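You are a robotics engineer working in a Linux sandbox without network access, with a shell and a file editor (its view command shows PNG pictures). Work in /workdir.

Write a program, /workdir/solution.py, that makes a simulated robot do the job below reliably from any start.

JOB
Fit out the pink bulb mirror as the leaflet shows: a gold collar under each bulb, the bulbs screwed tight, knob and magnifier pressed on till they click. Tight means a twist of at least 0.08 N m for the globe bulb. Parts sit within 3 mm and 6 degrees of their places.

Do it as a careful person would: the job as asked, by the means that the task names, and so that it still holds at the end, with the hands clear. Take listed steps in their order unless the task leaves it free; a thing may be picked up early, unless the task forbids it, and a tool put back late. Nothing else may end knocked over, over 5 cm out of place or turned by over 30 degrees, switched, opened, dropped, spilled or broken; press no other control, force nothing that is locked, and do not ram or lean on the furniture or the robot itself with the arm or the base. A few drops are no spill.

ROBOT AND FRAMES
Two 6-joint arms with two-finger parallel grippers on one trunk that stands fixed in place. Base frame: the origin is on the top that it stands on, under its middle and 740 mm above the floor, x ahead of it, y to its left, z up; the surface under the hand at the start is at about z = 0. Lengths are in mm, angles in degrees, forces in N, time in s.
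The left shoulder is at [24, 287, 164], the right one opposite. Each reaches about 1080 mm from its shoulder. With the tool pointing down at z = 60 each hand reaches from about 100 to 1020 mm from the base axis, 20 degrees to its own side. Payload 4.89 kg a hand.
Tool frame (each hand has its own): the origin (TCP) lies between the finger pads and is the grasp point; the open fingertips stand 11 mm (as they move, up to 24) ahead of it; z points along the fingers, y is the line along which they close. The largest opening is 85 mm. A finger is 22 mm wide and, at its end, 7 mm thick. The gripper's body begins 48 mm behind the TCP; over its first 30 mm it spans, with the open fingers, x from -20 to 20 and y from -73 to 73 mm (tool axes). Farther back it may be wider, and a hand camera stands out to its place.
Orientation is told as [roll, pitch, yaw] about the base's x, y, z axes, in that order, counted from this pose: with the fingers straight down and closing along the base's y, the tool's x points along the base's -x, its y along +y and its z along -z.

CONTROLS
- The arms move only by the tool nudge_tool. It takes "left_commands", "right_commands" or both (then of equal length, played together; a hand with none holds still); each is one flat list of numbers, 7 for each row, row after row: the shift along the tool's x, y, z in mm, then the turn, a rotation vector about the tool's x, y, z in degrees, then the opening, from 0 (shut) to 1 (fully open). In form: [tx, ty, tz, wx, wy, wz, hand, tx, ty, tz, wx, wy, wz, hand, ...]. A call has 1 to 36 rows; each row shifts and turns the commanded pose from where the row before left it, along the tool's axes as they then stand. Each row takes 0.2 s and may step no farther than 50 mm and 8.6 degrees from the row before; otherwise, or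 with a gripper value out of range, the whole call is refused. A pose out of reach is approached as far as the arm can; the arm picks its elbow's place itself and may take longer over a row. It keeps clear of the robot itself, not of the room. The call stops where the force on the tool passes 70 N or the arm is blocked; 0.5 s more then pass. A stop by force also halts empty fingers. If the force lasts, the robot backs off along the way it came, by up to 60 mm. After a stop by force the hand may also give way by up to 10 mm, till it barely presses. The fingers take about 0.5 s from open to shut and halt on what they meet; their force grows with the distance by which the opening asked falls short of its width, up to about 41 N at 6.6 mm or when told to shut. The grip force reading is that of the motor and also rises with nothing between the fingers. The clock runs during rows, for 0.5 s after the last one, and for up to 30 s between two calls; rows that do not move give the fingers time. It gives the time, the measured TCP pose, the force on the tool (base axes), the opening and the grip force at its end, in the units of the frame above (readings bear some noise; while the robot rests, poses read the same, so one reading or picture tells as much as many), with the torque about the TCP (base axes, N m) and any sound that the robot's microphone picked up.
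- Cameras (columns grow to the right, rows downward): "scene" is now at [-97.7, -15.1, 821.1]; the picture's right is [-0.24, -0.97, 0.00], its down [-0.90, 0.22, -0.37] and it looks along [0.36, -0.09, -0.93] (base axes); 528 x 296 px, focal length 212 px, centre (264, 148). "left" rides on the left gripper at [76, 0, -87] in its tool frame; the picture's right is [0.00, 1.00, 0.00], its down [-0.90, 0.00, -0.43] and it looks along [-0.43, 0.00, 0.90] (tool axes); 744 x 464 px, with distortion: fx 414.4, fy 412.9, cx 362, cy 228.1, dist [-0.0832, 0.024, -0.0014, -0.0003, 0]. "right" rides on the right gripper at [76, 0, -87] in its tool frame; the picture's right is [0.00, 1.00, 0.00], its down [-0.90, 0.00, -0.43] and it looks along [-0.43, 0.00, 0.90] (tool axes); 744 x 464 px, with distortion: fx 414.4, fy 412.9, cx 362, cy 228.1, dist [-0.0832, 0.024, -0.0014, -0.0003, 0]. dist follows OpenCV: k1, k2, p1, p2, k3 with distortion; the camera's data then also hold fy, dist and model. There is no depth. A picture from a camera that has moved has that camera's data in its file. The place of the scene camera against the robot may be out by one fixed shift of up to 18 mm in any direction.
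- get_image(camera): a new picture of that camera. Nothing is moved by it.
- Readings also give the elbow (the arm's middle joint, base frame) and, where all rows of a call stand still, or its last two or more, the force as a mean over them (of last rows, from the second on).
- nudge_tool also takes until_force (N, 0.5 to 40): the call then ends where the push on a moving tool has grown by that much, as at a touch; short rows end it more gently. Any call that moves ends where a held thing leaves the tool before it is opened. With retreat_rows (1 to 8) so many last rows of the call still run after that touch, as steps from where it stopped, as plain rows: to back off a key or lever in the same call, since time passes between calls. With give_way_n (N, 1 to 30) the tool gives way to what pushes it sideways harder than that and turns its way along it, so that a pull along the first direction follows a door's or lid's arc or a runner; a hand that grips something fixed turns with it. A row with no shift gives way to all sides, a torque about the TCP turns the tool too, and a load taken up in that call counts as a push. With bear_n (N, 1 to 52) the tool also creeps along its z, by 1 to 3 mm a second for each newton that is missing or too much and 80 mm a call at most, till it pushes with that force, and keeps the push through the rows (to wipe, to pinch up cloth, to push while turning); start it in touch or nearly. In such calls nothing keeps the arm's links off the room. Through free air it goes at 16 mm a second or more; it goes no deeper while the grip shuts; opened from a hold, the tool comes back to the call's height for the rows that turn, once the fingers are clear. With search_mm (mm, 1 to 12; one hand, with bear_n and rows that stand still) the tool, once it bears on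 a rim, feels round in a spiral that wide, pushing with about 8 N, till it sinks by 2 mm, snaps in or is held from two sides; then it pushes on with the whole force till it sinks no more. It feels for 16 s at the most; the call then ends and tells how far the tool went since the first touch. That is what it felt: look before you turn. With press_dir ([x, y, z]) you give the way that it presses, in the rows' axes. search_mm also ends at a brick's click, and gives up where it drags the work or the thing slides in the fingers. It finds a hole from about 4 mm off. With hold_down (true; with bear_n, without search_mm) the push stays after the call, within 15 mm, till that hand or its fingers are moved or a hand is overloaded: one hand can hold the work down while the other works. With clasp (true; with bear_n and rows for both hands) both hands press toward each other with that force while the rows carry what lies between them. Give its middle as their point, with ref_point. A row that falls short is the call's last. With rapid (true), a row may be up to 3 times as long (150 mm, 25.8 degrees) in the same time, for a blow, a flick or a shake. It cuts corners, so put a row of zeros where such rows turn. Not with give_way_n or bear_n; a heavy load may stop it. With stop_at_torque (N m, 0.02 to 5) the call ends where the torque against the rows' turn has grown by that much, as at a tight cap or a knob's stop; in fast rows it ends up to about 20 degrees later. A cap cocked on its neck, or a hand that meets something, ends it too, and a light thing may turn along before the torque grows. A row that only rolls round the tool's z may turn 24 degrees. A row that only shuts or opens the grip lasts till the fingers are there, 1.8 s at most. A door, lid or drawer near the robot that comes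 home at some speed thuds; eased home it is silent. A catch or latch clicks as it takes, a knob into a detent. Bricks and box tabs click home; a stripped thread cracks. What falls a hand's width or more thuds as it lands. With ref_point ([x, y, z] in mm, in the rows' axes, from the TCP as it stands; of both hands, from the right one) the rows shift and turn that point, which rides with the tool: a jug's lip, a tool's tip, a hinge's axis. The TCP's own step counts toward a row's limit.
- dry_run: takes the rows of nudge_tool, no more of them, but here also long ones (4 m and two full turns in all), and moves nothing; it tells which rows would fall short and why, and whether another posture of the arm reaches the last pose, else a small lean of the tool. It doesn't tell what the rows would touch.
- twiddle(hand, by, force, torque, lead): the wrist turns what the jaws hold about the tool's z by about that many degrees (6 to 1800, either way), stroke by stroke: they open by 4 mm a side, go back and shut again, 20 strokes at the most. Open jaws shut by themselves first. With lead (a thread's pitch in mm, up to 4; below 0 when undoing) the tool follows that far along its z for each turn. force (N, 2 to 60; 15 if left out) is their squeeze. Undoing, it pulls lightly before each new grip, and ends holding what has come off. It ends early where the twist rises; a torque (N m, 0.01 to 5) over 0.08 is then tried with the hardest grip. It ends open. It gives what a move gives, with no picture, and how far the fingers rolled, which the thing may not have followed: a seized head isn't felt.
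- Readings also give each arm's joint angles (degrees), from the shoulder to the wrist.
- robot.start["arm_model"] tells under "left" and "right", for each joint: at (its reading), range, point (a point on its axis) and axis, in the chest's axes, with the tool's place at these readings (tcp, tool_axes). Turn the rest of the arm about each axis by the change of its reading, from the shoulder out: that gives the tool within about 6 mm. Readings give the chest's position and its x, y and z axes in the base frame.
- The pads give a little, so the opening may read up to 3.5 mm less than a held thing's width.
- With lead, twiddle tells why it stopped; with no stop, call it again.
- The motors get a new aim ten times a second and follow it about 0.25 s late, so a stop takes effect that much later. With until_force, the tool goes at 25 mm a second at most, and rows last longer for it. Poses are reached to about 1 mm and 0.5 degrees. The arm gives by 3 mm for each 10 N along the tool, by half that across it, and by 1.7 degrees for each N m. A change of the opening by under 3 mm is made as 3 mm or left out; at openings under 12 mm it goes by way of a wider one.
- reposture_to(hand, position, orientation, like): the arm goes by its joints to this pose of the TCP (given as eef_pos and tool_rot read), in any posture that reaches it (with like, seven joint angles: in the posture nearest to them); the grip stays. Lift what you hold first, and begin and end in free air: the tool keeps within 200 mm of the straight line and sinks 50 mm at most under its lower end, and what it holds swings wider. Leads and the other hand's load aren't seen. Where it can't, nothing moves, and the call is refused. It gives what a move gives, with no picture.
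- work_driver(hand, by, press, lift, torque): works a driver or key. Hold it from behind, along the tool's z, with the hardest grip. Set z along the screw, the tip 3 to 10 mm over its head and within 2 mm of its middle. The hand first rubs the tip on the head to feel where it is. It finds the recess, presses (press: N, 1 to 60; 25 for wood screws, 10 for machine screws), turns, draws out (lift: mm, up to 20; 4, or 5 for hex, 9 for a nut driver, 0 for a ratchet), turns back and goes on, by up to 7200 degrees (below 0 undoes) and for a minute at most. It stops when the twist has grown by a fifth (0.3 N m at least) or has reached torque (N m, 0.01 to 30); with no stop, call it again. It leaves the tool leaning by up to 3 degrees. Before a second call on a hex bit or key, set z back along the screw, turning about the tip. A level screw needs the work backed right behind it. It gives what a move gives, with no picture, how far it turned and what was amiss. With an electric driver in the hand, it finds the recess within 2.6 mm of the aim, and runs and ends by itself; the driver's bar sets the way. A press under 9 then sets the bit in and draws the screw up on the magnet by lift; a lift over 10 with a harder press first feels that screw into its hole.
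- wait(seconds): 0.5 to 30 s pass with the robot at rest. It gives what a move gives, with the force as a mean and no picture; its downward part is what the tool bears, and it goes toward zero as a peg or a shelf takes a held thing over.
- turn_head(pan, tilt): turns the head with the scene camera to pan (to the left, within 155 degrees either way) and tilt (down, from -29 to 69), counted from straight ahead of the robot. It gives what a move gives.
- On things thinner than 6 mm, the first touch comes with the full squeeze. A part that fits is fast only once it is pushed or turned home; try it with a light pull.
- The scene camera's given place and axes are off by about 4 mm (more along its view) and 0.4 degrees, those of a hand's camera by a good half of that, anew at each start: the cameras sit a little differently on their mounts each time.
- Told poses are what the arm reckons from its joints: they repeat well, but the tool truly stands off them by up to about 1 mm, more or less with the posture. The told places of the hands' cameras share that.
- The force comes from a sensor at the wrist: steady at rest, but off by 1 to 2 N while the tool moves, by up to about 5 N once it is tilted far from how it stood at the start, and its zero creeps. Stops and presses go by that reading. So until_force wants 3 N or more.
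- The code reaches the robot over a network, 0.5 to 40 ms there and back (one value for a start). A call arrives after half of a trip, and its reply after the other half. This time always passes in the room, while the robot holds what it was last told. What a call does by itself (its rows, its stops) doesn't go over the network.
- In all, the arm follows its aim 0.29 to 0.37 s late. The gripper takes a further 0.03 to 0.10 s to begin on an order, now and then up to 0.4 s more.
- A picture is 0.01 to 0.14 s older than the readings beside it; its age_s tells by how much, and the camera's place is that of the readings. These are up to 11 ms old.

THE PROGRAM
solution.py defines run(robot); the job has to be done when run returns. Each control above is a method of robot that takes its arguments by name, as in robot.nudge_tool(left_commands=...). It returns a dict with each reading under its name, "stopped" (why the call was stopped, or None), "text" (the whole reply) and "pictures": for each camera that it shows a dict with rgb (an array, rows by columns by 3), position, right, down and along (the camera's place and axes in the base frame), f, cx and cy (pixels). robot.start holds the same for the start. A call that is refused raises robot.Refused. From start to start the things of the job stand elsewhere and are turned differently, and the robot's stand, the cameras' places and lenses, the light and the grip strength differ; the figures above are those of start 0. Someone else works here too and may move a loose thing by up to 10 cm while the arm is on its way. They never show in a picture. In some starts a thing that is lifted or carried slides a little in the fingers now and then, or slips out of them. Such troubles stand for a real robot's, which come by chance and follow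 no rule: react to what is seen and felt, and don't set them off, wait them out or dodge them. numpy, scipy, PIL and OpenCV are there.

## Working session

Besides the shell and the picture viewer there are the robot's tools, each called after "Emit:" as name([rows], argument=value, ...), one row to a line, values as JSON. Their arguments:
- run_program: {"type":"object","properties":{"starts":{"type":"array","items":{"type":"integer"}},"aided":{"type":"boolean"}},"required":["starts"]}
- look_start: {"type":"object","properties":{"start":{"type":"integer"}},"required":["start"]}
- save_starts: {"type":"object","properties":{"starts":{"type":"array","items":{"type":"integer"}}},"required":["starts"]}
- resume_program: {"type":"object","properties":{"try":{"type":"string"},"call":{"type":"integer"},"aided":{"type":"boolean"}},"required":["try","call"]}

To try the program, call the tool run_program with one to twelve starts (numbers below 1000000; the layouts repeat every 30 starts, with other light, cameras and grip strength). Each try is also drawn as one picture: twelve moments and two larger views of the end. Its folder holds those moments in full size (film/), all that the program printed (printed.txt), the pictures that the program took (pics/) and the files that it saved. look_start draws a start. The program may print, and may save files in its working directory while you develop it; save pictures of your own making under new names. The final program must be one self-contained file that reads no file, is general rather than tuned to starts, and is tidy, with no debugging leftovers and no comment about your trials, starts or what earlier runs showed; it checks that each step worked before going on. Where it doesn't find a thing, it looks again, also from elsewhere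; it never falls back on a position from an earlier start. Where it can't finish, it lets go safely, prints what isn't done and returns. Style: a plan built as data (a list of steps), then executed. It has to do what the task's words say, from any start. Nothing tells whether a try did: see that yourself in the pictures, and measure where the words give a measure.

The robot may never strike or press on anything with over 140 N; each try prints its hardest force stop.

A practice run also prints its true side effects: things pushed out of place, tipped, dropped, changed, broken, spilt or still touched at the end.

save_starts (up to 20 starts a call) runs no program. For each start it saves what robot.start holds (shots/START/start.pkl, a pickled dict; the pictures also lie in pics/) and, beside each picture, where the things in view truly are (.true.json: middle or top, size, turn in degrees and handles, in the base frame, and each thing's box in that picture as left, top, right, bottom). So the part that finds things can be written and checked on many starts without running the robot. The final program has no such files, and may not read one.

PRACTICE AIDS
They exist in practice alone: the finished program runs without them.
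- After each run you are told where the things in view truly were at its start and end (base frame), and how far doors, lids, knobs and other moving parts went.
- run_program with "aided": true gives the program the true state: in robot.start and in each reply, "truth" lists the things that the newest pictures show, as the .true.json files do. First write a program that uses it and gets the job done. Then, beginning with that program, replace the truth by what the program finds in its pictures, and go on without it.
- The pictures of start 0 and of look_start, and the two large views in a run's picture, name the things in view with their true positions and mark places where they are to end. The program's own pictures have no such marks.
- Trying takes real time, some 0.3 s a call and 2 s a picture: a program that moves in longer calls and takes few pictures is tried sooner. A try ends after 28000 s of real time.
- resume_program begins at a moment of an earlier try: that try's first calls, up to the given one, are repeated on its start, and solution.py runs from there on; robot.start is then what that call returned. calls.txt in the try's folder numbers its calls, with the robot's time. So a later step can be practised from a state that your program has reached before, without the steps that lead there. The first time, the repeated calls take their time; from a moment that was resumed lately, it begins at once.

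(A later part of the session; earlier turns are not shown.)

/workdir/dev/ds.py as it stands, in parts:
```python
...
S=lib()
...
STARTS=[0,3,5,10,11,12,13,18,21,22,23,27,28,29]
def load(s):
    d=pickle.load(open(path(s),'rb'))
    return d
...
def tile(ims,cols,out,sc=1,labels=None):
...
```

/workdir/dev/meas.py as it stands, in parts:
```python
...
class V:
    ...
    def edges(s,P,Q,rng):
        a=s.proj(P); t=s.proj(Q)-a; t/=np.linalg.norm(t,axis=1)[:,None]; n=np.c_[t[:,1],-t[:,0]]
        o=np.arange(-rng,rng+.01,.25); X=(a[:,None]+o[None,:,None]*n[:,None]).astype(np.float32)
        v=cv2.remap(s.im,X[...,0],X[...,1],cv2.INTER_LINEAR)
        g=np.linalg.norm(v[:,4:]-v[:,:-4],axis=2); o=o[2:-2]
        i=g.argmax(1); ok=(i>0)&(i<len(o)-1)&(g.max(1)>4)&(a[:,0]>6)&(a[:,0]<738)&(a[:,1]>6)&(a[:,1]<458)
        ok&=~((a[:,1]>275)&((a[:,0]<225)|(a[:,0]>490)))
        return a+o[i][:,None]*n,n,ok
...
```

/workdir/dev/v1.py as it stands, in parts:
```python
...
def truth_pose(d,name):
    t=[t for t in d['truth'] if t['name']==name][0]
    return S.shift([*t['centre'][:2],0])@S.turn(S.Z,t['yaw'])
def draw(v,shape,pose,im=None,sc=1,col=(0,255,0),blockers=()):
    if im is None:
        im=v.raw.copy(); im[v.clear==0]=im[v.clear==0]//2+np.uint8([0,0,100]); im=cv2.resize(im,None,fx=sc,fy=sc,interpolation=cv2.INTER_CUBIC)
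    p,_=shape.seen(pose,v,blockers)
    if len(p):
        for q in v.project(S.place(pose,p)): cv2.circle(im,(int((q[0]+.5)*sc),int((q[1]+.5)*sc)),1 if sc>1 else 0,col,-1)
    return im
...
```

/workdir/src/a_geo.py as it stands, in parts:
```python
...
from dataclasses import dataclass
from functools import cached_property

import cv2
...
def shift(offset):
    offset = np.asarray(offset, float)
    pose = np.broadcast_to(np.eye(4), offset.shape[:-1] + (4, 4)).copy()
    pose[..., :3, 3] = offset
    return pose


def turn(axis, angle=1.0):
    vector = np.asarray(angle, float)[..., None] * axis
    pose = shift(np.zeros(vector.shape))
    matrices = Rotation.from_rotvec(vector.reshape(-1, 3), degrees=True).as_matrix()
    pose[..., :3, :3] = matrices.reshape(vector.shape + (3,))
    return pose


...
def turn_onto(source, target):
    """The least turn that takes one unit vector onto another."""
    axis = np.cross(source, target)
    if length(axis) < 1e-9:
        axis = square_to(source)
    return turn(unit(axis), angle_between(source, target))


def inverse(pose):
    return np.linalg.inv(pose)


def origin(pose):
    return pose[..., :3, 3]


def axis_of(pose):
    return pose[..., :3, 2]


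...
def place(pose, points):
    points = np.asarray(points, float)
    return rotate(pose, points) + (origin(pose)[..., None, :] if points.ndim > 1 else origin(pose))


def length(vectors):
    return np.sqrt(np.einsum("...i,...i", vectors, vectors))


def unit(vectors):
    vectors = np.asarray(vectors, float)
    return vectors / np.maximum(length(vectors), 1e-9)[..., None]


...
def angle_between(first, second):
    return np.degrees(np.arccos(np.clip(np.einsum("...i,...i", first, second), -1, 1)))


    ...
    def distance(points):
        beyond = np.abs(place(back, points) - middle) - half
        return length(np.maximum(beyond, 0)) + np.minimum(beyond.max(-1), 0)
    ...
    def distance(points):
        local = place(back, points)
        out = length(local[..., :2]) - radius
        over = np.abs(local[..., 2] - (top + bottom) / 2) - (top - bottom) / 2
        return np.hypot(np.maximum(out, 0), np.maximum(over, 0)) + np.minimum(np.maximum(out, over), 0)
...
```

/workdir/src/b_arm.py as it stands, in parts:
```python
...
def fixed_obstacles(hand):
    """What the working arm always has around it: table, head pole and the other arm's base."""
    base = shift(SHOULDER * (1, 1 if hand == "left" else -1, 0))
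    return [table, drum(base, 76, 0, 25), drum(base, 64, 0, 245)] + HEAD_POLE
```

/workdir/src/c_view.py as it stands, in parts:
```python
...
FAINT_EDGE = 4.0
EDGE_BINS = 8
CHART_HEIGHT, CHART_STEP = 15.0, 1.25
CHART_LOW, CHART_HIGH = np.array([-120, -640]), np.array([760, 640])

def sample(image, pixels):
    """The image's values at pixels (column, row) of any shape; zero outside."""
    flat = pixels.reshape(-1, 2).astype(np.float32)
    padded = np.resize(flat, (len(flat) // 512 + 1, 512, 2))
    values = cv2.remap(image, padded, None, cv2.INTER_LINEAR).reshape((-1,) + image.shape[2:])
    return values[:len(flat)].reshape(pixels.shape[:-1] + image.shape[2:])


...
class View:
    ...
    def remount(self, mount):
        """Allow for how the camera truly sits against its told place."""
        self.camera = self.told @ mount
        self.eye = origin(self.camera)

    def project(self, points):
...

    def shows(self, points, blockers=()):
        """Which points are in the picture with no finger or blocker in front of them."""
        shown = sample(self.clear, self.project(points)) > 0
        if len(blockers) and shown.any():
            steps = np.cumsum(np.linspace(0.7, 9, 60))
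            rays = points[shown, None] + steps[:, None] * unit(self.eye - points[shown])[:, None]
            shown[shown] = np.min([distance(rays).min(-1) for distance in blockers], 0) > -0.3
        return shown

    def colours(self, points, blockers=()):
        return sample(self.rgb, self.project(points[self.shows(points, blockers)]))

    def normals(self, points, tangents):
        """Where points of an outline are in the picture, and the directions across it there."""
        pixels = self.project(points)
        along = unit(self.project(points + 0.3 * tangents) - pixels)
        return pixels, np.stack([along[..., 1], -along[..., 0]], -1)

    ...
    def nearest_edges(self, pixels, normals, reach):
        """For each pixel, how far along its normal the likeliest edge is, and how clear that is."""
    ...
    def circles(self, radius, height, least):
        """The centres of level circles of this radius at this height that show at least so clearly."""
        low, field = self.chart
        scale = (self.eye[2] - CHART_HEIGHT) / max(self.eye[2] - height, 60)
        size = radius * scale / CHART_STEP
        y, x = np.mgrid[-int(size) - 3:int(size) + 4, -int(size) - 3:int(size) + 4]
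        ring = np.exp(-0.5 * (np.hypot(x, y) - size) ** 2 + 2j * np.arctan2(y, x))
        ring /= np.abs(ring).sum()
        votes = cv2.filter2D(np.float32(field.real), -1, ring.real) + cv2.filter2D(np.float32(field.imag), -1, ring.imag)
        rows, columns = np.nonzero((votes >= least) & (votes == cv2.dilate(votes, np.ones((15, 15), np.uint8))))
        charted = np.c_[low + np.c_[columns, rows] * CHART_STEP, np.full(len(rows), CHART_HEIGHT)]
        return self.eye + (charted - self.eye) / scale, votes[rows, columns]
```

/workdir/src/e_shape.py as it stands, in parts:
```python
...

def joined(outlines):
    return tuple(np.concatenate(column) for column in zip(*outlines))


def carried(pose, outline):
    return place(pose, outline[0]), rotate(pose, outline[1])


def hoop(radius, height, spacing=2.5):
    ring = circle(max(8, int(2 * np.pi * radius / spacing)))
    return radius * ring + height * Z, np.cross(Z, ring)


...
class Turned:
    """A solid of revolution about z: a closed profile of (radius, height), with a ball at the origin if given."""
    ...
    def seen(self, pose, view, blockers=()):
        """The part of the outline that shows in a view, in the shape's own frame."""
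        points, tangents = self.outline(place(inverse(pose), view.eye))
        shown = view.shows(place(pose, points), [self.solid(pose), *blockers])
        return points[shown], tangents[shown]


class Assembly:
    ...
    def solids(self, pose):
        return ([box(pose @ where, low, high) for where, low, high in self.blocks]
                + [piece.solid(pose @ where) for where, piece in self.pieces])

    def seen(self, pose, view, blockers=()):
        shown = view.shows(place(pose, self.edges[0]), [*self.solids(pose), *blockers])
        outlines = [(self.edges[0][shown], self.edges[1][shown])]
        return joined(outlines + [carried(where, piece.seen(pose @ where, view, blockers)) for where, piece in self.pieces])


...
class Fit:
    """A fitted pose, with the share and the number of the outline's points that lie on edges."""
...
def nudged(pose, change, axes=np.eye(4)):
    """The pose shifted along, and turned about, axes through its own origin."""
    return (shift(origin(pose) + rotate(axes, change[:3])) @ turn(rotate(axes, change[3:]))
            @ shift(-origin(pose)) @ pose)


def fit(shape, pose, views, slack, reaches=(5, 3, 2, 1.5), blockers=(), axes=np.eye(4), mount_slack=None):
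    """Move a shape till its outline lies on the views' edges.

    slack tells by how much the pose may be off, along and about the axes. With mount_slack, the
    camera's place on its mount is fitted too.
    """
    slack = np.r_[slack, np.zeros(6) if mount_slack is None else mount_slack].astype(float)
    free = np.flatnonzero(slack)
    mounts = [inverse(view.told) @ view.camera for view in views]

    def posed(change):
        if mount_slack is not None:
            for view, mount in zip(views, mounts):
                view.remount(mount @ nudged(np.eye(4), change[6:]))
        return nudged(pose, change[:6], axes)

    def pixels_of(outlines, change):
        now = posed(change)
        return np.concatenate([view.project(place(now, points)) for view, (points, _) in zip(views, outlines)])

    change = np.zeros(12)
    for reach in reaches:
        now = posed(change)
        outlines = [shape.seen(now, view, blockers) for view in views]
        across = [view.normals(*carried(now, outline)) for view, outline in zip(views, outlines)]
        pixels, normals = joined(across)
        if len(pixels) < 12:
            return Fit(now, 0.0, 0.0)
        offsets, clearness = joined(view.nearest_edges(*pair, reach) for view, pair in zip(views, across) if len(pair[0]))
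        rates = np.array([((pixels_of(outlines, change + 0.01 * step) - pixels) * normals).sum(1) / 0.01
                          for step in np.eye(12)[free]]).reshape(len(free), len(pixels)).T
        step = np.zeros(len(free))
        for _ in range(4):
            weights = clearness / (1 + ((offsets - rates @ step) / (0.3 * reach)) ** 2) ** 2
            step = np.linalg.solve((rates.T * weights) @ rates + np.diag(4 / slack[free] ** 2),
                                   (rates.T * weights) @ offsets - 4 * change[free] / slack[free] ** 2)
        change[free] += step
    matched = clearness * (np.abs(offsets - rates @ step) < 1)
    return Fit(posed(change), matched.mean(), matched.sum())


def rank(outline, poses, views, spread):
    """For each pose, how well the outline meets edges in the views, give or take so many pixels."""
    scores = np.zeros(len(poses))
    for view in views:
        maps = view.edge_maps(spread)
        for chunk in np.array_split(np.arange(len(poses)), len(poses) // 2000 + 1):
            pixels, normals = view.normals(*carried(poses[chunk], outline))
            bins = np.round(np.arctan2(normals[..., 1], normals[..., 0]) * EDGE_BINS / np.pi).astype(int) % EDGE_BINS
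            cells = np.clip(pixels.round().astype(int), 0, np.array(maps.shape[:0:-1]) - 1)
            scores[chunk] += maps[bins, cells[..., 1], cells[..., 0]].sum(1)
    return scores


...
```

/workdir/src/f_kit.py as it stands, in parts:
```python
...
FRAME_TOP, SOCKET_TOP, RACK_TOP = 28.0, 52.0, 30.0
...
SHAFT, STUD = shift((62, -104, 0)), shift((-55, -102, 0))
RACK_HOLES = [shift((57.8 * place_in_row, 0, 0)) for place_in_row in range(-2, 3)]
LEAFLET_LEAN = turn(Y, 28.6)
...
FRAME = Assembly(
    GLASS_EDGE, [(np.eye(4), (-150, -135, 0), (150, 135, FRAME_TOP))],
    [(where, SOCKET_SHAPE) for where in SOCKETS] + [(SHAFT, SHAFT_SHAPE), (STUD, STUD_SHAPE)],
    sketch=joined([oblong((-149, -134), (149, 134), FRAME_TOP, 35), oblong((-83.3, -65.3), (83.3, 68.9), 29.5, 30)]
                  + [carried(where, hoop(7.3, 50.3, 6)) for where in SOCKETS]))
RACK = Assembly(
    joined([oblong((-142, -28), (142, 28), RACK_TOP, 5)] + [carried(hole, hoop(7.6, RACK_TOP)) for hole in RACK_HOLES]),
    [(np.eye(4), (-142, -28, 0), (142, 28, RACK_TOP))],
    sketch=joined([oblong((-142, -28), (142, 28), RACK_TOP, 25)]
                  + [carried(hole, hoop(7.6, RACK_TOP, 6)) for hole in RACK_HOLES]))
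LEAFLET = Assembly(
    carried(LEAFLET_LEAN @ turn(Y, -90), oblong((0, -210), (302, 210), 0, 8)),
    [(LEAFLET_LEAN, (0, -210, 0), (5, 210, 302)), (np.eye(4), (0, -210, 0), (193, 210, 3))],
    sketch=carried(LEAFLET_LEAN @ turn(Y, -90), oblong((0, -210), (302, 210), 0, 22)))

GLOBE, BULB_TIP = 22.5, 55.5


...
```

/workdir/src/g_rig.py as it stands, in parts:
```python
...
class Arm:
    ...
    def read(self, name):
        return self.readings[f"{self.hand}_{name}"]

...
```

View /workdir/view/a.png

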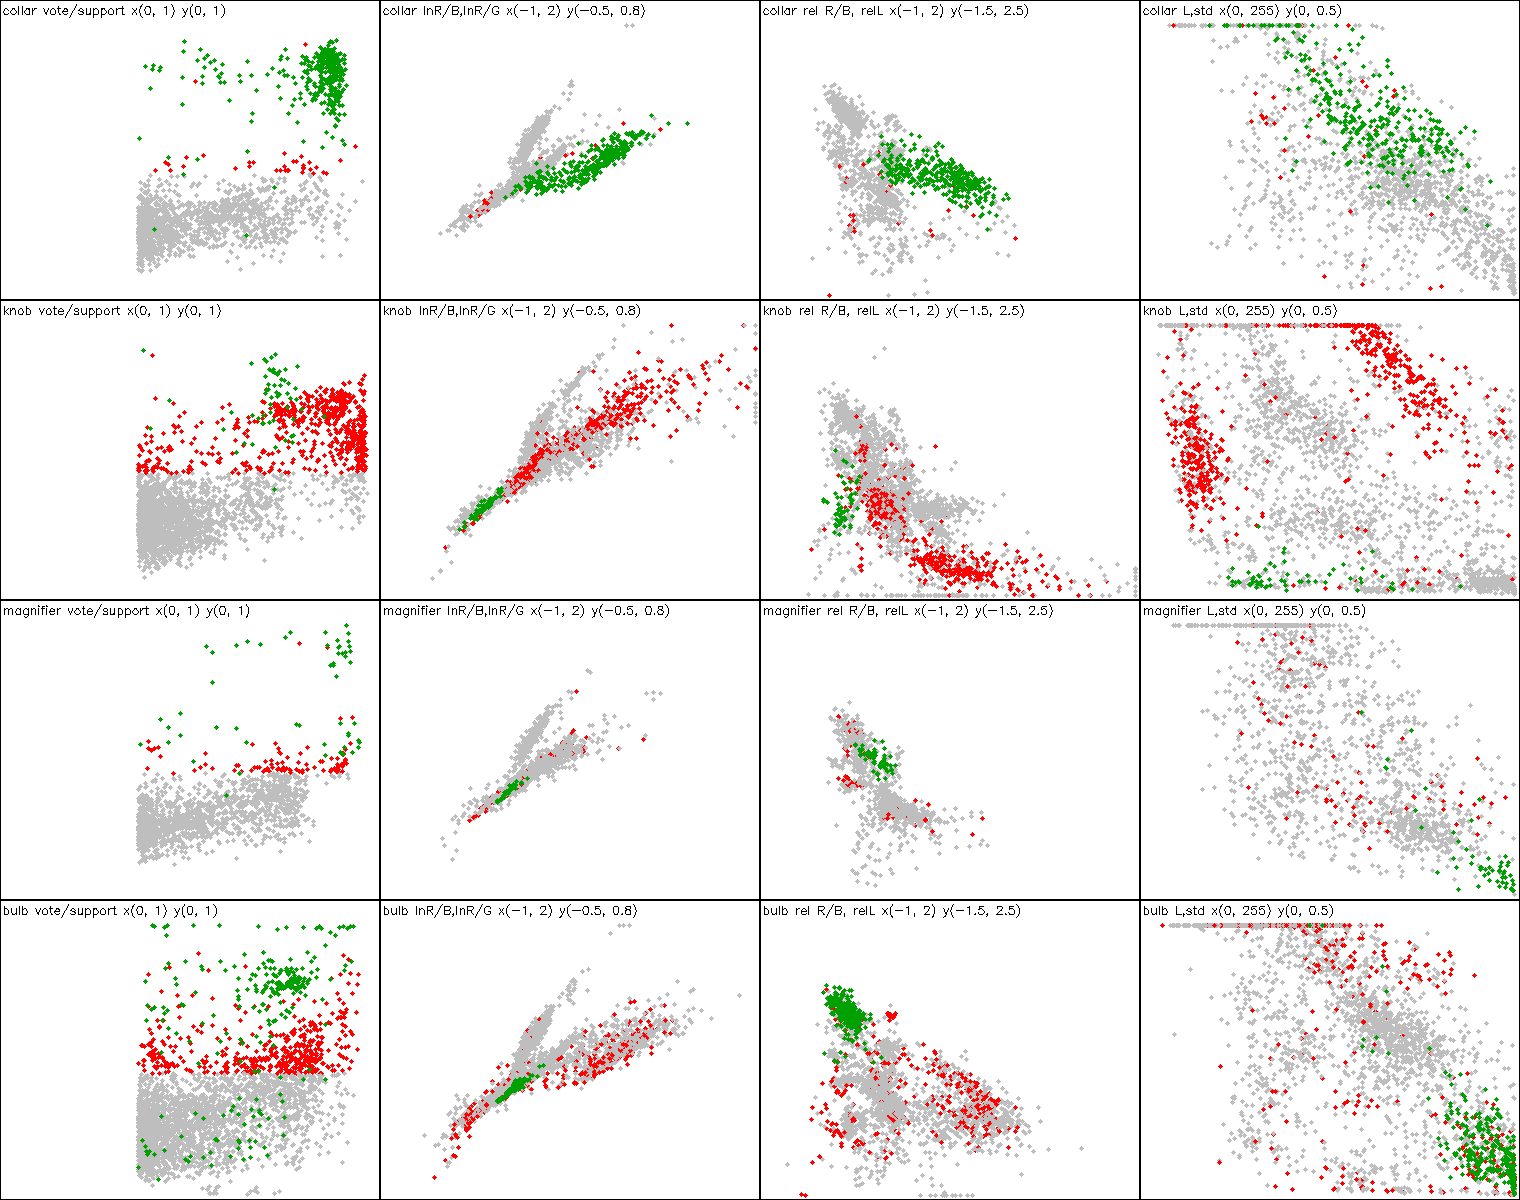

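```bash
cd /workdir; python3 - <<'E'
s=open('src/f_kit.py').read()
s=s[:s.index("GLOBE, BULB_TIP")]
s=s.replace("RACK_HOLES =","GLOBE, BULB_TIP = 22.5, 55.5\nRACK_HOLES =")
s=s.rstrip('\n')+'''


def is_gold(colours):
    return np.percentile(colours[:, 1] / (colours[:, 2] + 5), 75) > 1.15


def is_slate(colours):
    red, _, blue = np.median(colours, 0)
    return red < 1.05 * blue and red < 200 and colours.sum(1).std() < 0.16 * colours.sum(1).mean()


def is_white(colours):
    middle = np.median(colours, 0)
    return middle.mean() > 135 and middle.max() < 1.4 * middle.min() and colours.mean(1).std() < 55


@dataclass(frozen=True, eq=False)
class Kind:
    """A kind of loose part. rim is its plainest circle (radius, height); skin, points that show its colour."""
    name: str
    count: int
    shape: Turned
    rim: tuple
    skin: np.ndarray
    has_colour: Callable


COLLAR = Kind("collar", 5, Turned([(13.6, 0), (22, 0), (22, 9.6), (18, 14), (13.6, 14)], (1, 2, 3, 4), (1,)),
              (22, 8), np.r_[hoop(15.8, 14)[0], hoop(20, 11.9)[0]], is_gold)
KNOB = Kind("knob", 1, Turned([(0, 0), (14, 0), (14, 17.3), (12.7, 19.4), (0, 19.4)], (1, 2, 3), (1,)),
            (13.7, 17), np.r_[hoop(4, 19.4)[0], hoop(9, 19.4)[0]], is_slate)
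MAGNIFIER = Kind("magnifier", 1, Turned([(0, 0), (26, 0), (26, 12.7), (25, 14), (23, 14), (0, 14)], (1, 2, 4), (1,)),
                 (25.5, 12), hoop(24.3, 14)[0], is_white)
BULB = Kind("bulb", 5, Turned([(0, -BULB_TIP), (2.5, -BULB_TIP), (6.9, -51), (6.9, -33), (9.5, -33), (10.7, -26.5),
                               (17.6, -14), (0, 0)], (4,), (1, 2, 4, 5), GLOBE),
            (GLOBE, 0), np.r_[hoop(8, 21.2)[0], hoop(15, 17)[0]], is_white)
KINDS = (COLLAR, KNOB, MAGNIFIER, BULB)


@dataclass(eq=False)
class Part:
    """A part at a pose, and how well the pictures bear that out."""
    kind: Kind
    pose: np.ndarray
    support: float = 1.0

    @property
    def middle(self):
        return place(self.pose, self.kind.rim[1] * Z)

    @property
    def solid(self):
        return self.kind.shape.solid(self.pose)
'''
open('src/f_kit.py','w').write(s)
s=open('src/a_geo.py').read()
s=s.replace("from functools import cached_property","from functools import cached_property\nfrom typing import Callable")
open('src/a_geo.py','w').write(s)
E
cat > src/g_find.py <<'E'
# ------------------------------------------------------------------------------------------------
# Finding loose parts
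# ------------------------------------------------------------------------------------------------

LEAST_VOTE, LEAST_SUPPORT = 0.36, 0.42


def directions(step):
    """Unit vectors spread evenly over the sphere, about so many degrees apart."""
    index = np.arange(int(41253 / step ** 2)) + 0.5
    up, around = 1 - 2 * index / len(index), index * np.pi * (3 - np.sqrt(5))
    return np.c_[np.sqrt(1 - up ** 2) * np.cos(around), np.sqrt(1 - up ** 2) * np.sin(around), up]


def globe_centre(centre, eye, views):
    """Where along the sight line through centre the views agree best on a globe."""
    centres = eye + (centre - eye) * ((np.arange(GLOBE, 100, 2.0) - eye[2]) / (centre[2] - eye[2]))[:, None]
    scores = -0.02 * np.abs(centres[:, 2] - GLOBE)
    for view in views:
        facing = turn_onto(Z, unit(view.eye - centre))
        ring, tangents = carried(facing, hoop(GLOBE, 0, 4))
        points = (centres[:, None] + ring).reshape(-1, 3)
        offsets, clearness = view.nearest_edges(*view.normals(points, np.tile(tangents, (len(centres), 1))), 3)
        scores += ((clearness * np.exp(-0.3 * offsets ** 2) - 0.3) * view.shows(points)).reshape(len(centres), -1).sum(1)
    return centres[scores.argmax()]


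def cap_direction(centre, views, caps):
    """Of the directions, the one along which a neck and a cap stand out of the globe."""
    stations, radii = np.array([(24, 12), (28, 10.4), (32, 9.6), (36, 7), (40, 7), (44, 7), (48, 7), (51, 7)]).T
    spine = centre + stations[:, None] * caps[:, None]
    scores = -0.2 * caps[:, 2]
    for view in views:
        sight = unit(spine - view.eye)
        aside = unit(np.cross(caps[:, None], sight))
        contrasts = [length(np.subtract(*(sample(view.rgb, view.project(spine + side * (radii + off)[:, None] * aside))
                                          for off in (-3, 3)))) for side in (1, -1)]
        contrast = np.minimum(*contrasts)
        shown = view.shows(spine) & (length(np.cross(centre - spine, sight)) > GLOBE + 1)
        scores += ((contrast / (contrast + 30) - 0.45) * shown).sum(1)
    return caps[scores.argmax()]


def fit_bulb(centre, views, blockers):
    caps = directions(4)
    caps = caps[(centre[2] + BULB_TIP * caps[:, 2] > 0) & (caps[:, 2] < 0.7)]
    pose = shift(centre) @ turn_onto(-Z, cap_direction(centre, views, caps))
    return fit(BULB.shape, pose, views, (3, 3, 3, 6, 6, 6), blockers=blockers)


def has_colour(kind, pose, view, blockers):
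    if kind is BULB:
        pose = shift(origin(pose)) @ turn_onto(Z, unit(view.eye - origin(pose)))
    skin = place(pose, kind.skin)
    shown = view.colours(skin)
    return len(shown) > 0.5 * len(skin) and kind.has_colour(shown) and view.shows(skin, blockers).mean() > 0.5


def find_parts(views, blockers, kinds=KINDS, around=None):
    """The parts that the views show, best first; with around (a point and a distance), only those there."""
    found = []
    for kind, view in product(kinds, views):
        for base in (GLOBE, 45, 65) if kind is BULB else (0, FRAME_TOP):
            for centre in view.circles(kind.rim[0], base + kind.rim[1], LEAST_VOTE):
                pose = shift(centre - kind.rim[1] * Z)
                if around is not None and length((centre - around[0])[:2]) > around[1]:
                    continue
                if any(part.kind is kind and length(np.cross(part.middle - view.eye, unit(centre - view.eye))) < 6
                       for part in found):
                    continue
                borne = kind is BULB or not base or min(distance(origin(pose)) for distance in blockers) < 3
                if not borne or not has_colour(kind, pose, view, blockers):
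                    continue
                if kind is BULB:
                    result = fit_bulb(globe_centre(centre, view.eye, views), views, blockers)
                else:
                    result = fit(kind.shape, pose, views, (3, 3, 0.5, 0, 0, 0), blockers=blockers)
                if result.support > LEAST_SUPPORT:
                    found.append(Part(kind, result.pose, result.support))
    kept = []
    for part in sorted(found, key=lambda part: -part.support):
        if all(length((part.middle - other.middle)[:2]) > 28 for other in kept):
            kept.append(part)
    return kept

E
mv src/g_rig.py src/h_rig.py
sed -i 's/^from functools import cached_property/from functools import cached_property\nfrom itertools import product/' src/a_geo.py
sed -i 's/        return self.eye + (charted - self.eye) \/ scale, votes\[rows, columns\]/        return (self.eye + (charted - self.eye) \/ scale)[np.argsort(-votes[rows, columns])]/' src/c_view.py
cat > dev/v7.py <<'E'
from v1 import *
M=pickle.load(open('dev/mounts.pkl','rb'))
NAME={'bulb collar':S.COLLAR,'dimmer knob':S.KNOB,'round magnifier':S.MAGNIFIER,'globe bulb':S.BULB}
def blockers(d,s):
    F=M[s,'left','frame']; R=truth_pose(d,'bulb rack')@S.turn(S.Z,90); L=truth_pose(d,'mirror leaflet')@S.turn(S.Z,90)@S.shift((-96.5,0,0))
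    return S.FRAME.solids(F)+S.RACK.solids(R)+S.LEAFLET.solids(L)+S.fixed_obstacles('left')[1:]+S.fixed_obstacles('right')[1:3]
def centre(p): return S.place(p.pose,(0,0,-16.5) if p.kind is S.BULB else (0,0,7 if p.kind is not S.KNOB else 9.7))
if __name__=='__main__':
  for s in [int(a) for a in sys.argv[1:]] or STARTS:
    d=load(s); vs=[view(e,M[s,e['hand']]) for e in d['data'] if e['tag'].startswith('survey')]
    t=time.time(); ps=S.find_parts(vs,blockers(d,s)); t=time.time()-t
    tr=[t_ for t_ in d['truth'] if t_['name'] in NAME]; txt='';used=set()
    for t_ in tr:
        c=[p for p in ps if p.kind is NAME[t_['name']] and S.length(centre(p)-t_['centre'])<25]
        if c: used.add(c[0]); e=S.length(centre(c[0])-t_['centre']); txt+=' %s%.2f'%(c[0].kind.name[0],c[0].support)+('(e%.0f)'%e if e>3 else '')
        else: txt+=' MISS:%s%s'%(t_['name'],t_['centre'])
    for p in ps:
        if p not in used: txt+=' FP:%s%s%.2f'%(p.kind.name,p.middle.round(),p.support)
    print(s,'%.0fs'%t,txt,flush=True)
E
export OMP_NUM_THREADS=1; (python3 dev/v7.py 0 3 5 10 11 12 13 > /tmp/o1 2>&1 &  python3 dev/v7.py 18 21 22 23 27 28 29 > /tmp/o2 2>&1; wait); cat /tmp/o1 /tmp/o2
```

```text
0 34s  c0.84 c0.80 c0.51(e5) c0.85 c0.81 b0.74 b0.52(e4) b0.76 b0.64 k0.65 m0.74 b0.76
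3 31s  c0.65 c0.55 c0.67 c0.73 b0.62 b0.68 b0.67 b0.55 b0.55 k0.70 m0.68 c0.69 FP:bulb[511.  84.  34.]0.45
5 31s  c0.78 c0.82 c0.81 c0.79 c0.66 b0.81 b0.69(e6) b0.79 b0.82 k0.62 m0.50 b0.75
10 38s  c0.71 c0.70 c0.77 c0.80 c0.60 b0.83 b0.83 b0.90 b0.84 b0.89 k0.68 m0.51 FP:magnifier[439. 556.  12.]0.43
11 36s  c0.74 c0.87 c0.80 c0.86 c0.83 b0.89 b0.80 b0.61 b0.83(e4) b0.82 k0.69 m0.59 FP:magnifier[439. 559.  12.]0.48
12 41s  c0.76 c0.81 c0.77 c0.77 c0.82 b0.78(e12) b0.83 b0.90 b0.79 k0.62 MISS:round magnifier[521.0, 300.0, 7.0] b0.75 FP:bulb[508. 303.  79.]0.65 FP:bulb[463. -56.  94.]0.43 FP:magnifier[387. 507.  12.]0.42
13 48s  c0.68 c0.66 c0.68 c0.67 c0.57 b0.50(e5) b0.77 b0.64 b0.70 b0.60 k0.56 MISS:round magnifier[525.0, 383.0, 7.0] FP:bulb[512. 374.  73.]0.69
18 40s  c0.62 c0.49 c0.56 c0.59 c0.69 b0.62 b0.73 b0.65 b0.43 b0.89 k0.56 m0.73
21 28s  c0.58 c0.69 c0.79 b0.71 b0.45(e5) b0.67 b0.80 b0.49(e14) m0.52 c0.64 c0.59 k0.60 FP:bulb[554. 109.  38.]0.44 FP:bulb[547. 250.  44.]0.43 FP:magnifier[438. 608.  12.]0.43
22 24s  c0.84 c0.77 c0.89 c0.74 b0.65(e11) b0.67 b0.78 b0.85 b0.88 k0.68 m0.79 c0.82 FP:magnifier[441. 560.  12.]0.45 FP:bulb[547.  64.  65.]0.44
23 36s  c0.71 c0.59 c0.69 c0.66 c0.70 b0.89 b0.67 b0.81 b0.52(e15) b0.75 k0.64 m0.67
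27 36s  c0.78 c0.80 c0.78 c0.63 c0.68 b0.70 b0.62 b0.82 b0.74 b0.85 k0.70 m0.79 FP:magnifier[438. 558.  12.]0.43
28 44s  c0.52 c0.67 c0.66 c0.53 MISS:bulb collar[569.0, 182.0, 7.0] b0.59(e5) b0.73 b0.62(e3) b0.56(e7) b0.62(e4) k0.46(e4) m0.52 FP:bulb[576. -31.  49.]0.51 FP:magnifier[439. 458.  12.]0.48
29 51s  c0.83 c0.70 c0.54 c0.70 c0.72 b0.82 b0.82 b0.90 b0.75 k0.49 m0.57 b0.70
```

```bash
cd /workdir; python3 - <<'E'
s=open('src/e_shape.py').read()
a=s.index("def fit("); b=s.index("def rank(")
s=s[:a]+'''def fit(shape, pose, views, slack, reaches=(5, 3, 2, 1.5), blockers=(), axes=np.eye(4), mount_slack=None):
    """Move a shape till its outline lies on the views' edges.

    slack tells by how much the pose may be off, along and about the axes. With mount_slack, the
    camera's place on its mount is fitted too. Each picture as a whole may be off by a pixel or so.
    """
    slack = np.r_[slack, np.zeros(6) if mount_slack is None else mount_slack, np.full(2 * len(views), VIEW_SLACK)]
    steps = np.eye(len(slack))[slack > 0]
    stiffness = np.diag((EDGE_SCATTER / slack[slack > 0]) ** 2)
    mounts = [inverse(view.told) @ view.camera for view in views]

    def posed(change):
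        if mount_slack is not None:
            for view, mount in zip(views, mounts):
                view.remount(mount @ nudged(np.eye(4), change[6:12]))
        return nudged(pose, change[:6], axes)

    def pixels_of(outlines, change):
        now = posed(change)
        return [view.project(place(now, outline[0])) + slip
                for view, outline, slip in zip(views, outlines, change[12:].reshape(-1, 2))]

    change = np.zeros(len(slack))
    for reach in reaches:
        now = posed(change)
        outlines = [shape.seen(now, view, blockers) for view in views]
        pixels = pixels_of(outlines, change)
        normals = [view.normals(*carried(now, outline))[1] for view, outline in zip(views, outlines)]
        offsets, clearness = joined(view.nearest_edges(*pair, reach) for view, *pair in zip(views, pixels, normals))
        if len(offsets) < 20:
            return Fit(now, 0.0, 0.0)
        pixels, normals = np.concatenate(pixels), np.concatenate(normals)
        rates = np.array([((np.concatenate(pixels_of(outlines, change + 0.01 * step)) - pixels) * normals).sum(1) / 0.01
                          for step in steps]).T
        misses = offsets
        for _ in range(4):
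            weighted = rates.T * clearness / (1 + (misses / (0.4 * reach)) ** 2) ** 2
            amounts = np.linalg.solve(weighted @ rates + stiffness, weighted @ offsets - stiffness @ steps @ change)
            misses = offsets - rates @ amounts
        change += amounts @ steps
    matched = clearness * (np.abs(misses) < 1)
    return Fit(posed(change), matched.mean(), matched.sum())


'''+s[b:]
s=s.replace('''def joined(outlines):''','''EDGE_SCATTER, VIEW_SLACK = 1.5, 0.5


def joined(outlines):''')
open('src/e_shape.py','w').write(s)
s=open('src/c_view.py').read()
a=s.index("        if len(blockers) and shown.any():"); b=s.index("    def colours")
s=s[:a]+'''        if len(blockers) and shown.any():
            middle = points[shown].mean(0)
            sight = middle + SIGHT_STEPS[:, None] * unit(self.eye - middle)
            width = length(points[shown] - middle).max() + 5
            rays = points[shown, None] + SIGHT_STEPS[:, None] * unit(self.eye - points[shown])[:, None]
            gaps = [distance(rays).min(-1) for distance in blockers if distance(sight).min() < width]
            shown[shown] = np.min(gaps + [np.zeros(len(rays))], 0) > -0.3
        return shown

'''+s[b:]
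s=s.replace("EDGE_BINS = 8\n","EDGE_BINS = 8\nSIGHT_STEPS = np.cumsum(np.linspace(0.7, 12, 40))\n")
s=s.replace('''    padded = np.resize(flat, (len(flat) // 512 + 1, 512, 2))
''','''    padded = np.r_[flat, np.zeros((64 - len(flat) % 64, 2), np.float32)].reshape(-1, 64, 2)
''')
s=s.replace('''    def shows(self''','''    def covers(self, point, margin=0):
        pixel = self.project(point)
        return bool((pixel > -margin).all() and (pixel < np.array(self.clear.shape[::-1]) + margin).all())

    def shows(self''')
open('src/c_view.py','w').write(s)
s=open('src/g_find.py').read()
a=s.index("def find_parts")
s=s[:a]+'''def is_borne(kind, pose, supports):
    """Whether the table, or else one of the supports, is near enough to hold a part up there."""
    lowest, reach = (GLOBE + 4, GLOBE + 18) if kind is BULB else (3, 3)
    return origin(pose)[2] < lowest or any(distance(origin(pose)) < reach for distance in supports)


def find_parts(views, supports, blockers, kinds=KINDS, around=None):
    """The parts that the views show, best first; with around (a point and a distance), only those there."""
    found = []
    for kind, view in product(kinds, views):
        for base in (GLOBE, 45, 65) if kind is BULB else (0, FRAME_TOP):
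            for centre in view.circles(kind.rim[0], base + kind.rim[1], LEAST_VOTE):
                pose = shift(centre - kind.rim[1] * Z)
                elsewhere = around is not None and length((centre - around[0])[:2]) > around[1]
                known = any(part.kind is kind and length(np.cross(part.middle - view.eye, unit(centre - view.eye))) < 6
                            for part in found)
                if elsewhere or known or not is_borne(kind, pose, supports) or not has_colour(kind, pose, view, blockers):
                    continue
                seeing = [other for other in views if other.covers(centre, 20)]
                if kind is BULB:
                    result = fit_bulb(globe_centre(centre, view.eye, seeing), seeing, blockers)
                else:
                    result = fit(kind.shape, pose, seeing, (4, 4, 0.3, 0, 0, 0), blockers=blockers)
                if result.support > LEAST_SUPPORT and is_borne(kind, result.pose, supports):
                    found.append(Part(kind, result.pose, result.support))
    kept = []
    for part in sorted(found, key=lambda part: -part.support):
        if all(length((part.middle - other.middle)[:2]) > 28 for other in kept):
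            kept.append(part)
    return kept
'''
s=s.replace("(3, 3, 3, 6, 6, 6)","(6, 6, 6, 8, 8, 8)")
open('src/g_find.py','w').write(s)
s=open('dev/v7.py').read()
s=s.replace("    return S.FRAME.solids(F)+S.RACK.solids(R)+S.LEAFLET","    sup=S.FRAME.solids(F)+S.RACK.solids(R)\n    return sup,sup+S.LEAFLET").replace("vs,blockers(d,s)","vs,*blockers(d,s)")
open('dev/v7.py','w').write(s)
E
export OMP_NUM_THREADS=1; python3 dev/v1.py | awk '{print}' | cut -c1-110 | head -8; (python3 dev/v7.py 0 3 5 10 11 12 13 > /tmp/o1 2>&1 &  python3 dev/v7.py 18 21 22 23 27 28 29 > /tmp/o2 2>&1; wait); cat /tmp/o1 /tmp/o2
```

```text
0 right [1.17 0.46] 0.02 sup 0.88 [2.66 0.21 2.04] [-0.03  0.12 -0.05] 0.6s
0 left [ 0.17 -0.15] -0.15 sup 0.87 [1.98 2.34 3.31] [ 0.1  -0.06  0.03] 0.6s
3 right [1.74 0.22] -0.20 sup 0.89 [-1.51  1.38 -0.4 ] [ 0.26 -0.03  0.17] 0.7s
3 left [ 0.5  -1.42] -0.21 sup 0.86 [ 2.31 -0.41  1.01] [-0.1  -0.04 -0.08] 0.7s
5 right [ 1.51 -0.95] 0.27 sup 0.89 [ 0.57 -1.02 -3.27] [-0.08  0.13 -0.12] 0.7s
5 left [ 1.15 -0.76] 0.23 sup 0.84 [-0.13  0.14 -0.9 ] [-0.22  0.23  0.05] 0.7s
10 right [-0.14 -1.88] -0.15 sup 0.86 [-0.18  0.15 -4.72] [-0.02  0.12  0.06] 0.6s
10 left [-0.23 -0.63] -0.18 sup 0.88 [ 1.02 -0.51  1.06] [-0.08 -0.18  0.01] 0.6s
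0 18s  c0.84 c0.80 c0.49(e5) c0.84 c0.85 b0.78 b0.90 b0.84 b0.74 k0.71 m0.81 b0.81
3 17s  c0.73 c0.79 c0.85 c0.86 b0.78 b0.83 b0.84 b0.75 b0.80 k0.75 m0.89 c0.82 FP:magnifier[389. 608.  12.]0.51
5 17s  c0.77 c0.85 c0.81 c0.80 c0.78 b0.82 b0.75(e6) b0.83 b0.87 k0.67 m0.60 b0.78 FP:magnifier[440. 456.  12.]0.43
10 23s  c0.88 c0.89 c0.90 c0.84 c0.89 b0.91 b0.95 b0.91 b0.88 b0.90 k0.78 m0.70 FP:magnifier[439. 557.  12.]0.49
11 19s  c0.76 c0.88 c0.81 c0.87 c0.82 b0.94 b0.87 b0.75 b0.94(e5) b0.89 k0.71 m0.59 FP:magnifier[439. 559.  12.]0.50 FP:bulb[318. 158.  46.]0.43
12 20s  c0.78 c0.82 c0.79 c0.77 c0.84 b0.85(e13) b0.83 b0.97 b0.82 k0.62 m0.54 b0.76 FP:magnifier[387. 507.  12.]0.48
13 23s  c0.72 c0.72 c0.68 c0.71 c0.66 b0.81 b0.92 b0.78 b0.77 b0.77 k0.57 m0.59 FP:magnifier[437. 508.  12.]0.46
18 19s  c0.51 c0.48(e4) c0.71 c0.61(e4) c0.76 b0.71 b0.81 b0.69 b0.63 b0.89 k0.59(e3) m0.74 FP:magnifier[439. 558.  12.]0.42
21 17s  c0.65 c0.77 c0.86 b0.79 b0.84 b0.81 b0.85 b0.71(e12) m0.53 c0.77 c0.79 k0.67 FP:magnifier[439. 608.  12.]0.43
22 12s  c0.86 c0.92 c0.89 c0.88 b0.68(e11) b0.83 b0.84 b0.85 b0.89 k0.66 m0.90 c0.83 FP:magnifier[440. 560.  12.]0.46
23 21s  c0.85 c0.76 c0.85 c0.79 c0.76 b0.88 b0.86 b0.83 b0.66(e14) b0.80 k0.65 m0.82 FP:magnifier[438. 457.  12.]0.44 FP:bulb[277.  46.  50.]0.43
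27 19s  c0.81 c0.81 c0.84 c0.77 c0.83 b0.79 b0.74 b0.84 b0.76 b0.90 k0.70 m0.89 FP:magnifier[438. 558.  12.]0.46
28 23s  c0.77 c0.76 c0.81 c0.71 MISS:bulb collar[569.0, 182.0, 7.0] b0.84 b0.82(e3) b0.80 b0.78 b0.82(e7) k0.57 m0.58 FP:magnifier[439. 458.  12.]0.46
29 23s  c0.85 c0.74 c0.65 c0.79 c0.79 b0.93 b0.84 b0.91 b0.86 k0.56 m0.57 b0.80
```

```bash
cd /workdir; cat > dev/v8.py <<'E'
from v7 import *
out=[]
for s in [int(a) for a in sys.argv[2:]]:
    d=load(s); B=blockers(d,s); txt=''; t0=time.time()
    for tag in dict.fromkeys(e['tag'] for e in d['data'] if e['tag'].startswith('part')):
        vs=[view(e,M[s,e['hand']]) for e in d['data'] if e['tag']==tag]
        _,name,x,y=tag.split(':'); k=NAME[name]
        t=min((t for t in d['truth'] if t['name']==name),key=lambda t:np.hypot(t['centre'][0]-int(x),t['centre'][1]-int(y)))
        ps=S.find_parts(vs,*B,kinds=(k,),around=(np.array(t['centre']),40))
        if not ps: txt+=' MISS:'+tag; out.append((s,tag,None,vs[-1].raw[100:340,240:480])); continue
        p=ps[0]; 
        if k is not S.BULB:
            f=S.fit(k.shape,p.pose,vs,(4,4,4,5,5,5),(2,1.5),blockers=B[1]); p=S.Part(k,f.pose,f.support)
        e=centre(p)-t['centre']; tilt=S.angle_between(S.axis_of(p.pose),S.Z)-t['tilt']
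        txt+=' %s%.2f/%.1f/z%.1f/t%.0f'%(k.name[0],p.support,S.length(e[:2]),e[2],tilt)
        if S.length(e)>3 or abs(tilt)>3.5 or p.support<.6:
            for v in vs:
                c=v.project(p.middle).astype(int); im=draw(v,k.shape,p.pose,v.raw.copy(),col=(255,0,0)); out.append((s,tag[5:],p,cv2.getRectSubPix(im,(200,200),tuple(map(float,c)))))
    print(s,'%.0fs'%(time.time()-t0),txt,flush=True)
pickle.dump([(o[0],o[1],o[3]) for o in out],open(sys.argv[1],'wb'))
E
export OMP_NUM_THREADS=1; (python3 dev/v8.py /tmp/a.pkl 0 3 5 10 11 12 13 > /tmp/o1 2>&1 &  python3 dev/v8.py /tmp/b.pkl 18 21 22 23 27 28 29 > /tmp/o2 2>&1; wait); cat /tmp/o1 /tmp/o2; cat > dev/v9.py <<'E'
from ds import *
o=pickle.load(open('/tmp/a.pkl','rb'))+pickle.load(open('/tmp/b.pkl','rb'))
print(len(o)); o=o[:48]
tile([x[2] for x in o],8,'view/a.png',1,[f'{x[0]} {x[1].split(":",1)[1]}' for x in o])
E
python3 dev/v9.py
```

```text
0 3s  c0.86/1.4/z0.2/t0 c0.84/1.1/z-0.1/t1 c0.89/1.4/z0.2/t1 b0.83/1.3/z0.5/t-0 c0.89/0.6/z0.1/t1 c0.91/0.3/z-0.3/t1 b0.86/0.4/z-0.1/t0 b0.83/0.2/z0.0/t-0 b0.81/1.0/z0.0/t-0 k0.78/0.5/z-0.7/t1 m0.72/0.8/z0.4/t0 b0.80/0.5/z-0.3/t-0
3 3s  c0.91/1.5/z-0.1/t0 c0.90/1.7/z-0.3/t0 b0.85/0.9/z0.2/t-0 b0.80/2.0/z0.4/t-1 m0.93/1.6/z-0.1/t0 c0.92/1.9/z-0.1/t1 c0.85/1.1/z0.1/t0 c0.88/0.7/z-0.0/t1 b0.84/0.8/z0.3/t0 b0.84/0.9/z0.1/t-2 b0.80/2.0/z0.5/t-1 k0.68/1.8/z0.4/t0
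5 3s  c0.91/2.0/z-0.4/t0 b0.81/1.3/z0.0/t-1 b0.85/1.6/z0.2/t0 c0.82/0.7/z0.6/t1 c0.86/1.3/z0.3/t1 c0.88/0.7/z0.5/t1 c0.81/0.8/z0.1/t0 b0.84/1.8/z0.8/t-0 k0.69/1.2/z0.3/t1 m0.73/0.3/z0.6/t0 b0.95/2.0/z2.3/t-1
10 3s  c0.88/2.0/z-0.1/t0 c0.84/1.1/z0.1/t0 b0.78/0.7/z0.3/t-0 b0.88/1.4/z0.2/t0 k0.83/2.1/z0.1/t0 c0.86/0.5/z0.2/t0 c0.87/0.7/z0.5/t0 c0.87/0.9/z0.5/t0 b0.49/15.9/z16.9/t87 b0.90/0.4/z0.4/t-0 b0.89/0.4/z0.6/t-0 m0.80/1.0/z0.6/t1
11 3s  c0.83/0.8/z-0.4/t0 c0.88/1.2/z-0.2/t0 b1.00/2.1/z-0.1/t-1 b0.84/1.6/z0.3/t-1 b0.99/7.7/z2.0/t23 b0.83/1.9/z0.0/t-0 k0.78/1.2/z-0.2/t0 c0.84/1.4/z-0.2/t1 c0.85/1.4/z0.4/t1 c0.85/0.9/z-0.1/t1 b0.85/0.2/z0.2/t-0 m0.87/1.3/z-0.0/t0
12 4s  c0.88/1.2/z-0.1/t1 c0.87/1.4/z0.2/t1 b0.76/1.4/z0.9/t0 k0.72/1.3/z-0.1/t0 c0.87/0.4/z0.3/t0 c0.91/0.5/z-0.2/t1 c0.89/0.7/z-0.0/t0 b0.79/11.1/z5.0/t41 b0.84/1.2/z0.3/t0 b0.99/0.7/z1.0/t2 m0.70/0.1/z0.8/t1 b0.83/1.0/z0.1/t-0
13 3s  c0.83/0.9/z0.3/t0 b0.45/3.0/z-6.8/t6 b0.79/1.9/z1.1/t0 b0.87/1.8/z1.2/t-0 c0.80/1.5/z0.4/t1 c0.86/1.3/z0.4/t1 c0.87/1.3/z0.2/t1 c0.77/1.3/z-0.0/t0 b0.79/0.9/z0.7/t-1 b0.79/0.4/z0.6/t-0 k0.70/1.0/z0.1/t1 m0.70/0.9/z0.5/t0
18 3s  c0.82/1.8/z-0.1/t1 c0.85/1.3/z-0.4/t1 b0.84/2.3/z0.7/t-0 b0.85/1.7/z0.7/t-0 b0.64/0.6/z1.0/t-1 b0.87/1.6/z0.4/t0 c0.84/0.8/z-0.2/t0 c0.85/0.5/z-0.2/t0 c0.86/0.8/z0.0/t0 b0.84/0.3/z0.5/t-0 k0.76/0.9/z0.5/t0 m0.89/0.4/z0.3/t1
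21 3s  c0.82/1.7/z0.1/t0 c0.85/1.4/z-0.1/t1 b0.85/1.7/z0.7/t0 b0.86/1.3/z0.4/t-0 b0.83/1.6/z0.7/t-1 b0.88/10.2/z4.0/t34 c0.84/1.4/z-0.0/t0 c0.83/1.3/z0.1/t0 c0.83/0.6/z0.0/t1 b0.82/1.0/z0.7/t0 m0.67/1.0/z0.4/t1
22 3s  c0.89/1.3/z-0.2/t0 c0.89/1.1/z0.2/t0 b0.91/0.7/z0.5/t-0 b0.83/1.8/z0.2/t0 b0.85/1.8/z0.1/t0 m0.82/2.1/z0.4/t1 c0.88/1.2/z0.1/t0 c0.89/0.5/z0.2/t0 c0.88/0.4/z0.0/t0 b0.85/9.6/z3.8/t36 b0.86/1.0/z-0.2/t-1 k0.86/0.9/z0.6/t0
23 3s  c0.85/1.6/z-0.2/t0 b0.81/2.2/z-0.7/t-1 b0.53/1.6/z3.7/t-5 b0.83/2.4/z0.4/t-1 c0.87/0.4/z-0.1/t1 c0.82/0.6/z0.1/t1 c0.85/0.6/z-0.0/t0 c0.88/0.8/z-0.1/t1 b0.88/0.3/z0.6/t-0 b0.57/14.4/z9.2/t61 k0.70/0.5/z0.1/t1 m0.78/0.7/z0.5/t0
27 3s  c0.88/2.8/z-0.4/t0 b0.88/1.9/z0.2/t0 b0.90/1.4/z1.0/t0 m0.96/2.2/z-0.1/t0 c0.84/1.4/z0.6/t1 c0.88/1.0/z0.4/t1 c0.88/1.4/z0.2/t0 b0.83/1.1/z0.6/t0 b0.85/0.9/z0.8/t-0 b0.85/0.3/z0.7/t-0 k0.70/1.3/z1.1/t1
28 2s  b0.90/1.2/z1.1/t-0 b0.83/2.2/z1.2/t-0 b0.83/2.3/z1.2/t-0 c0.89/0.8/z0.1/t1 c0.91/0.4/z-0.1/t1 c0.89/0.5/z-0.2/t1 c0.85/1.0/z-0.2/t0 c0.87/0.1/z-0.2/t0 b0.92/1.1/z0.3/t0 k0.71/0.8/z-1.1/t0 m0.74/0.5/z0.0/t1
29 3s  c0.80/1.8/z0.1/t1 b0.86/1.1/z0.4/t-0 b0.86/1.0/z0.3/t-0 k0.69/1.0/z-0.2/t1 c0.88/0.5/z0.3/t0 c0.89/0.3/z0.0/t1 c0.89/0.5/z0.1/t1 c0.92/0.7/z-0.2/t1 b0.92/0.8/z0.2/t1 b0.85/1.1/z0.2/t-0 m0.75/0.7/z0.6/t0 b0.85/0.8/z0.5/t0
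17
```

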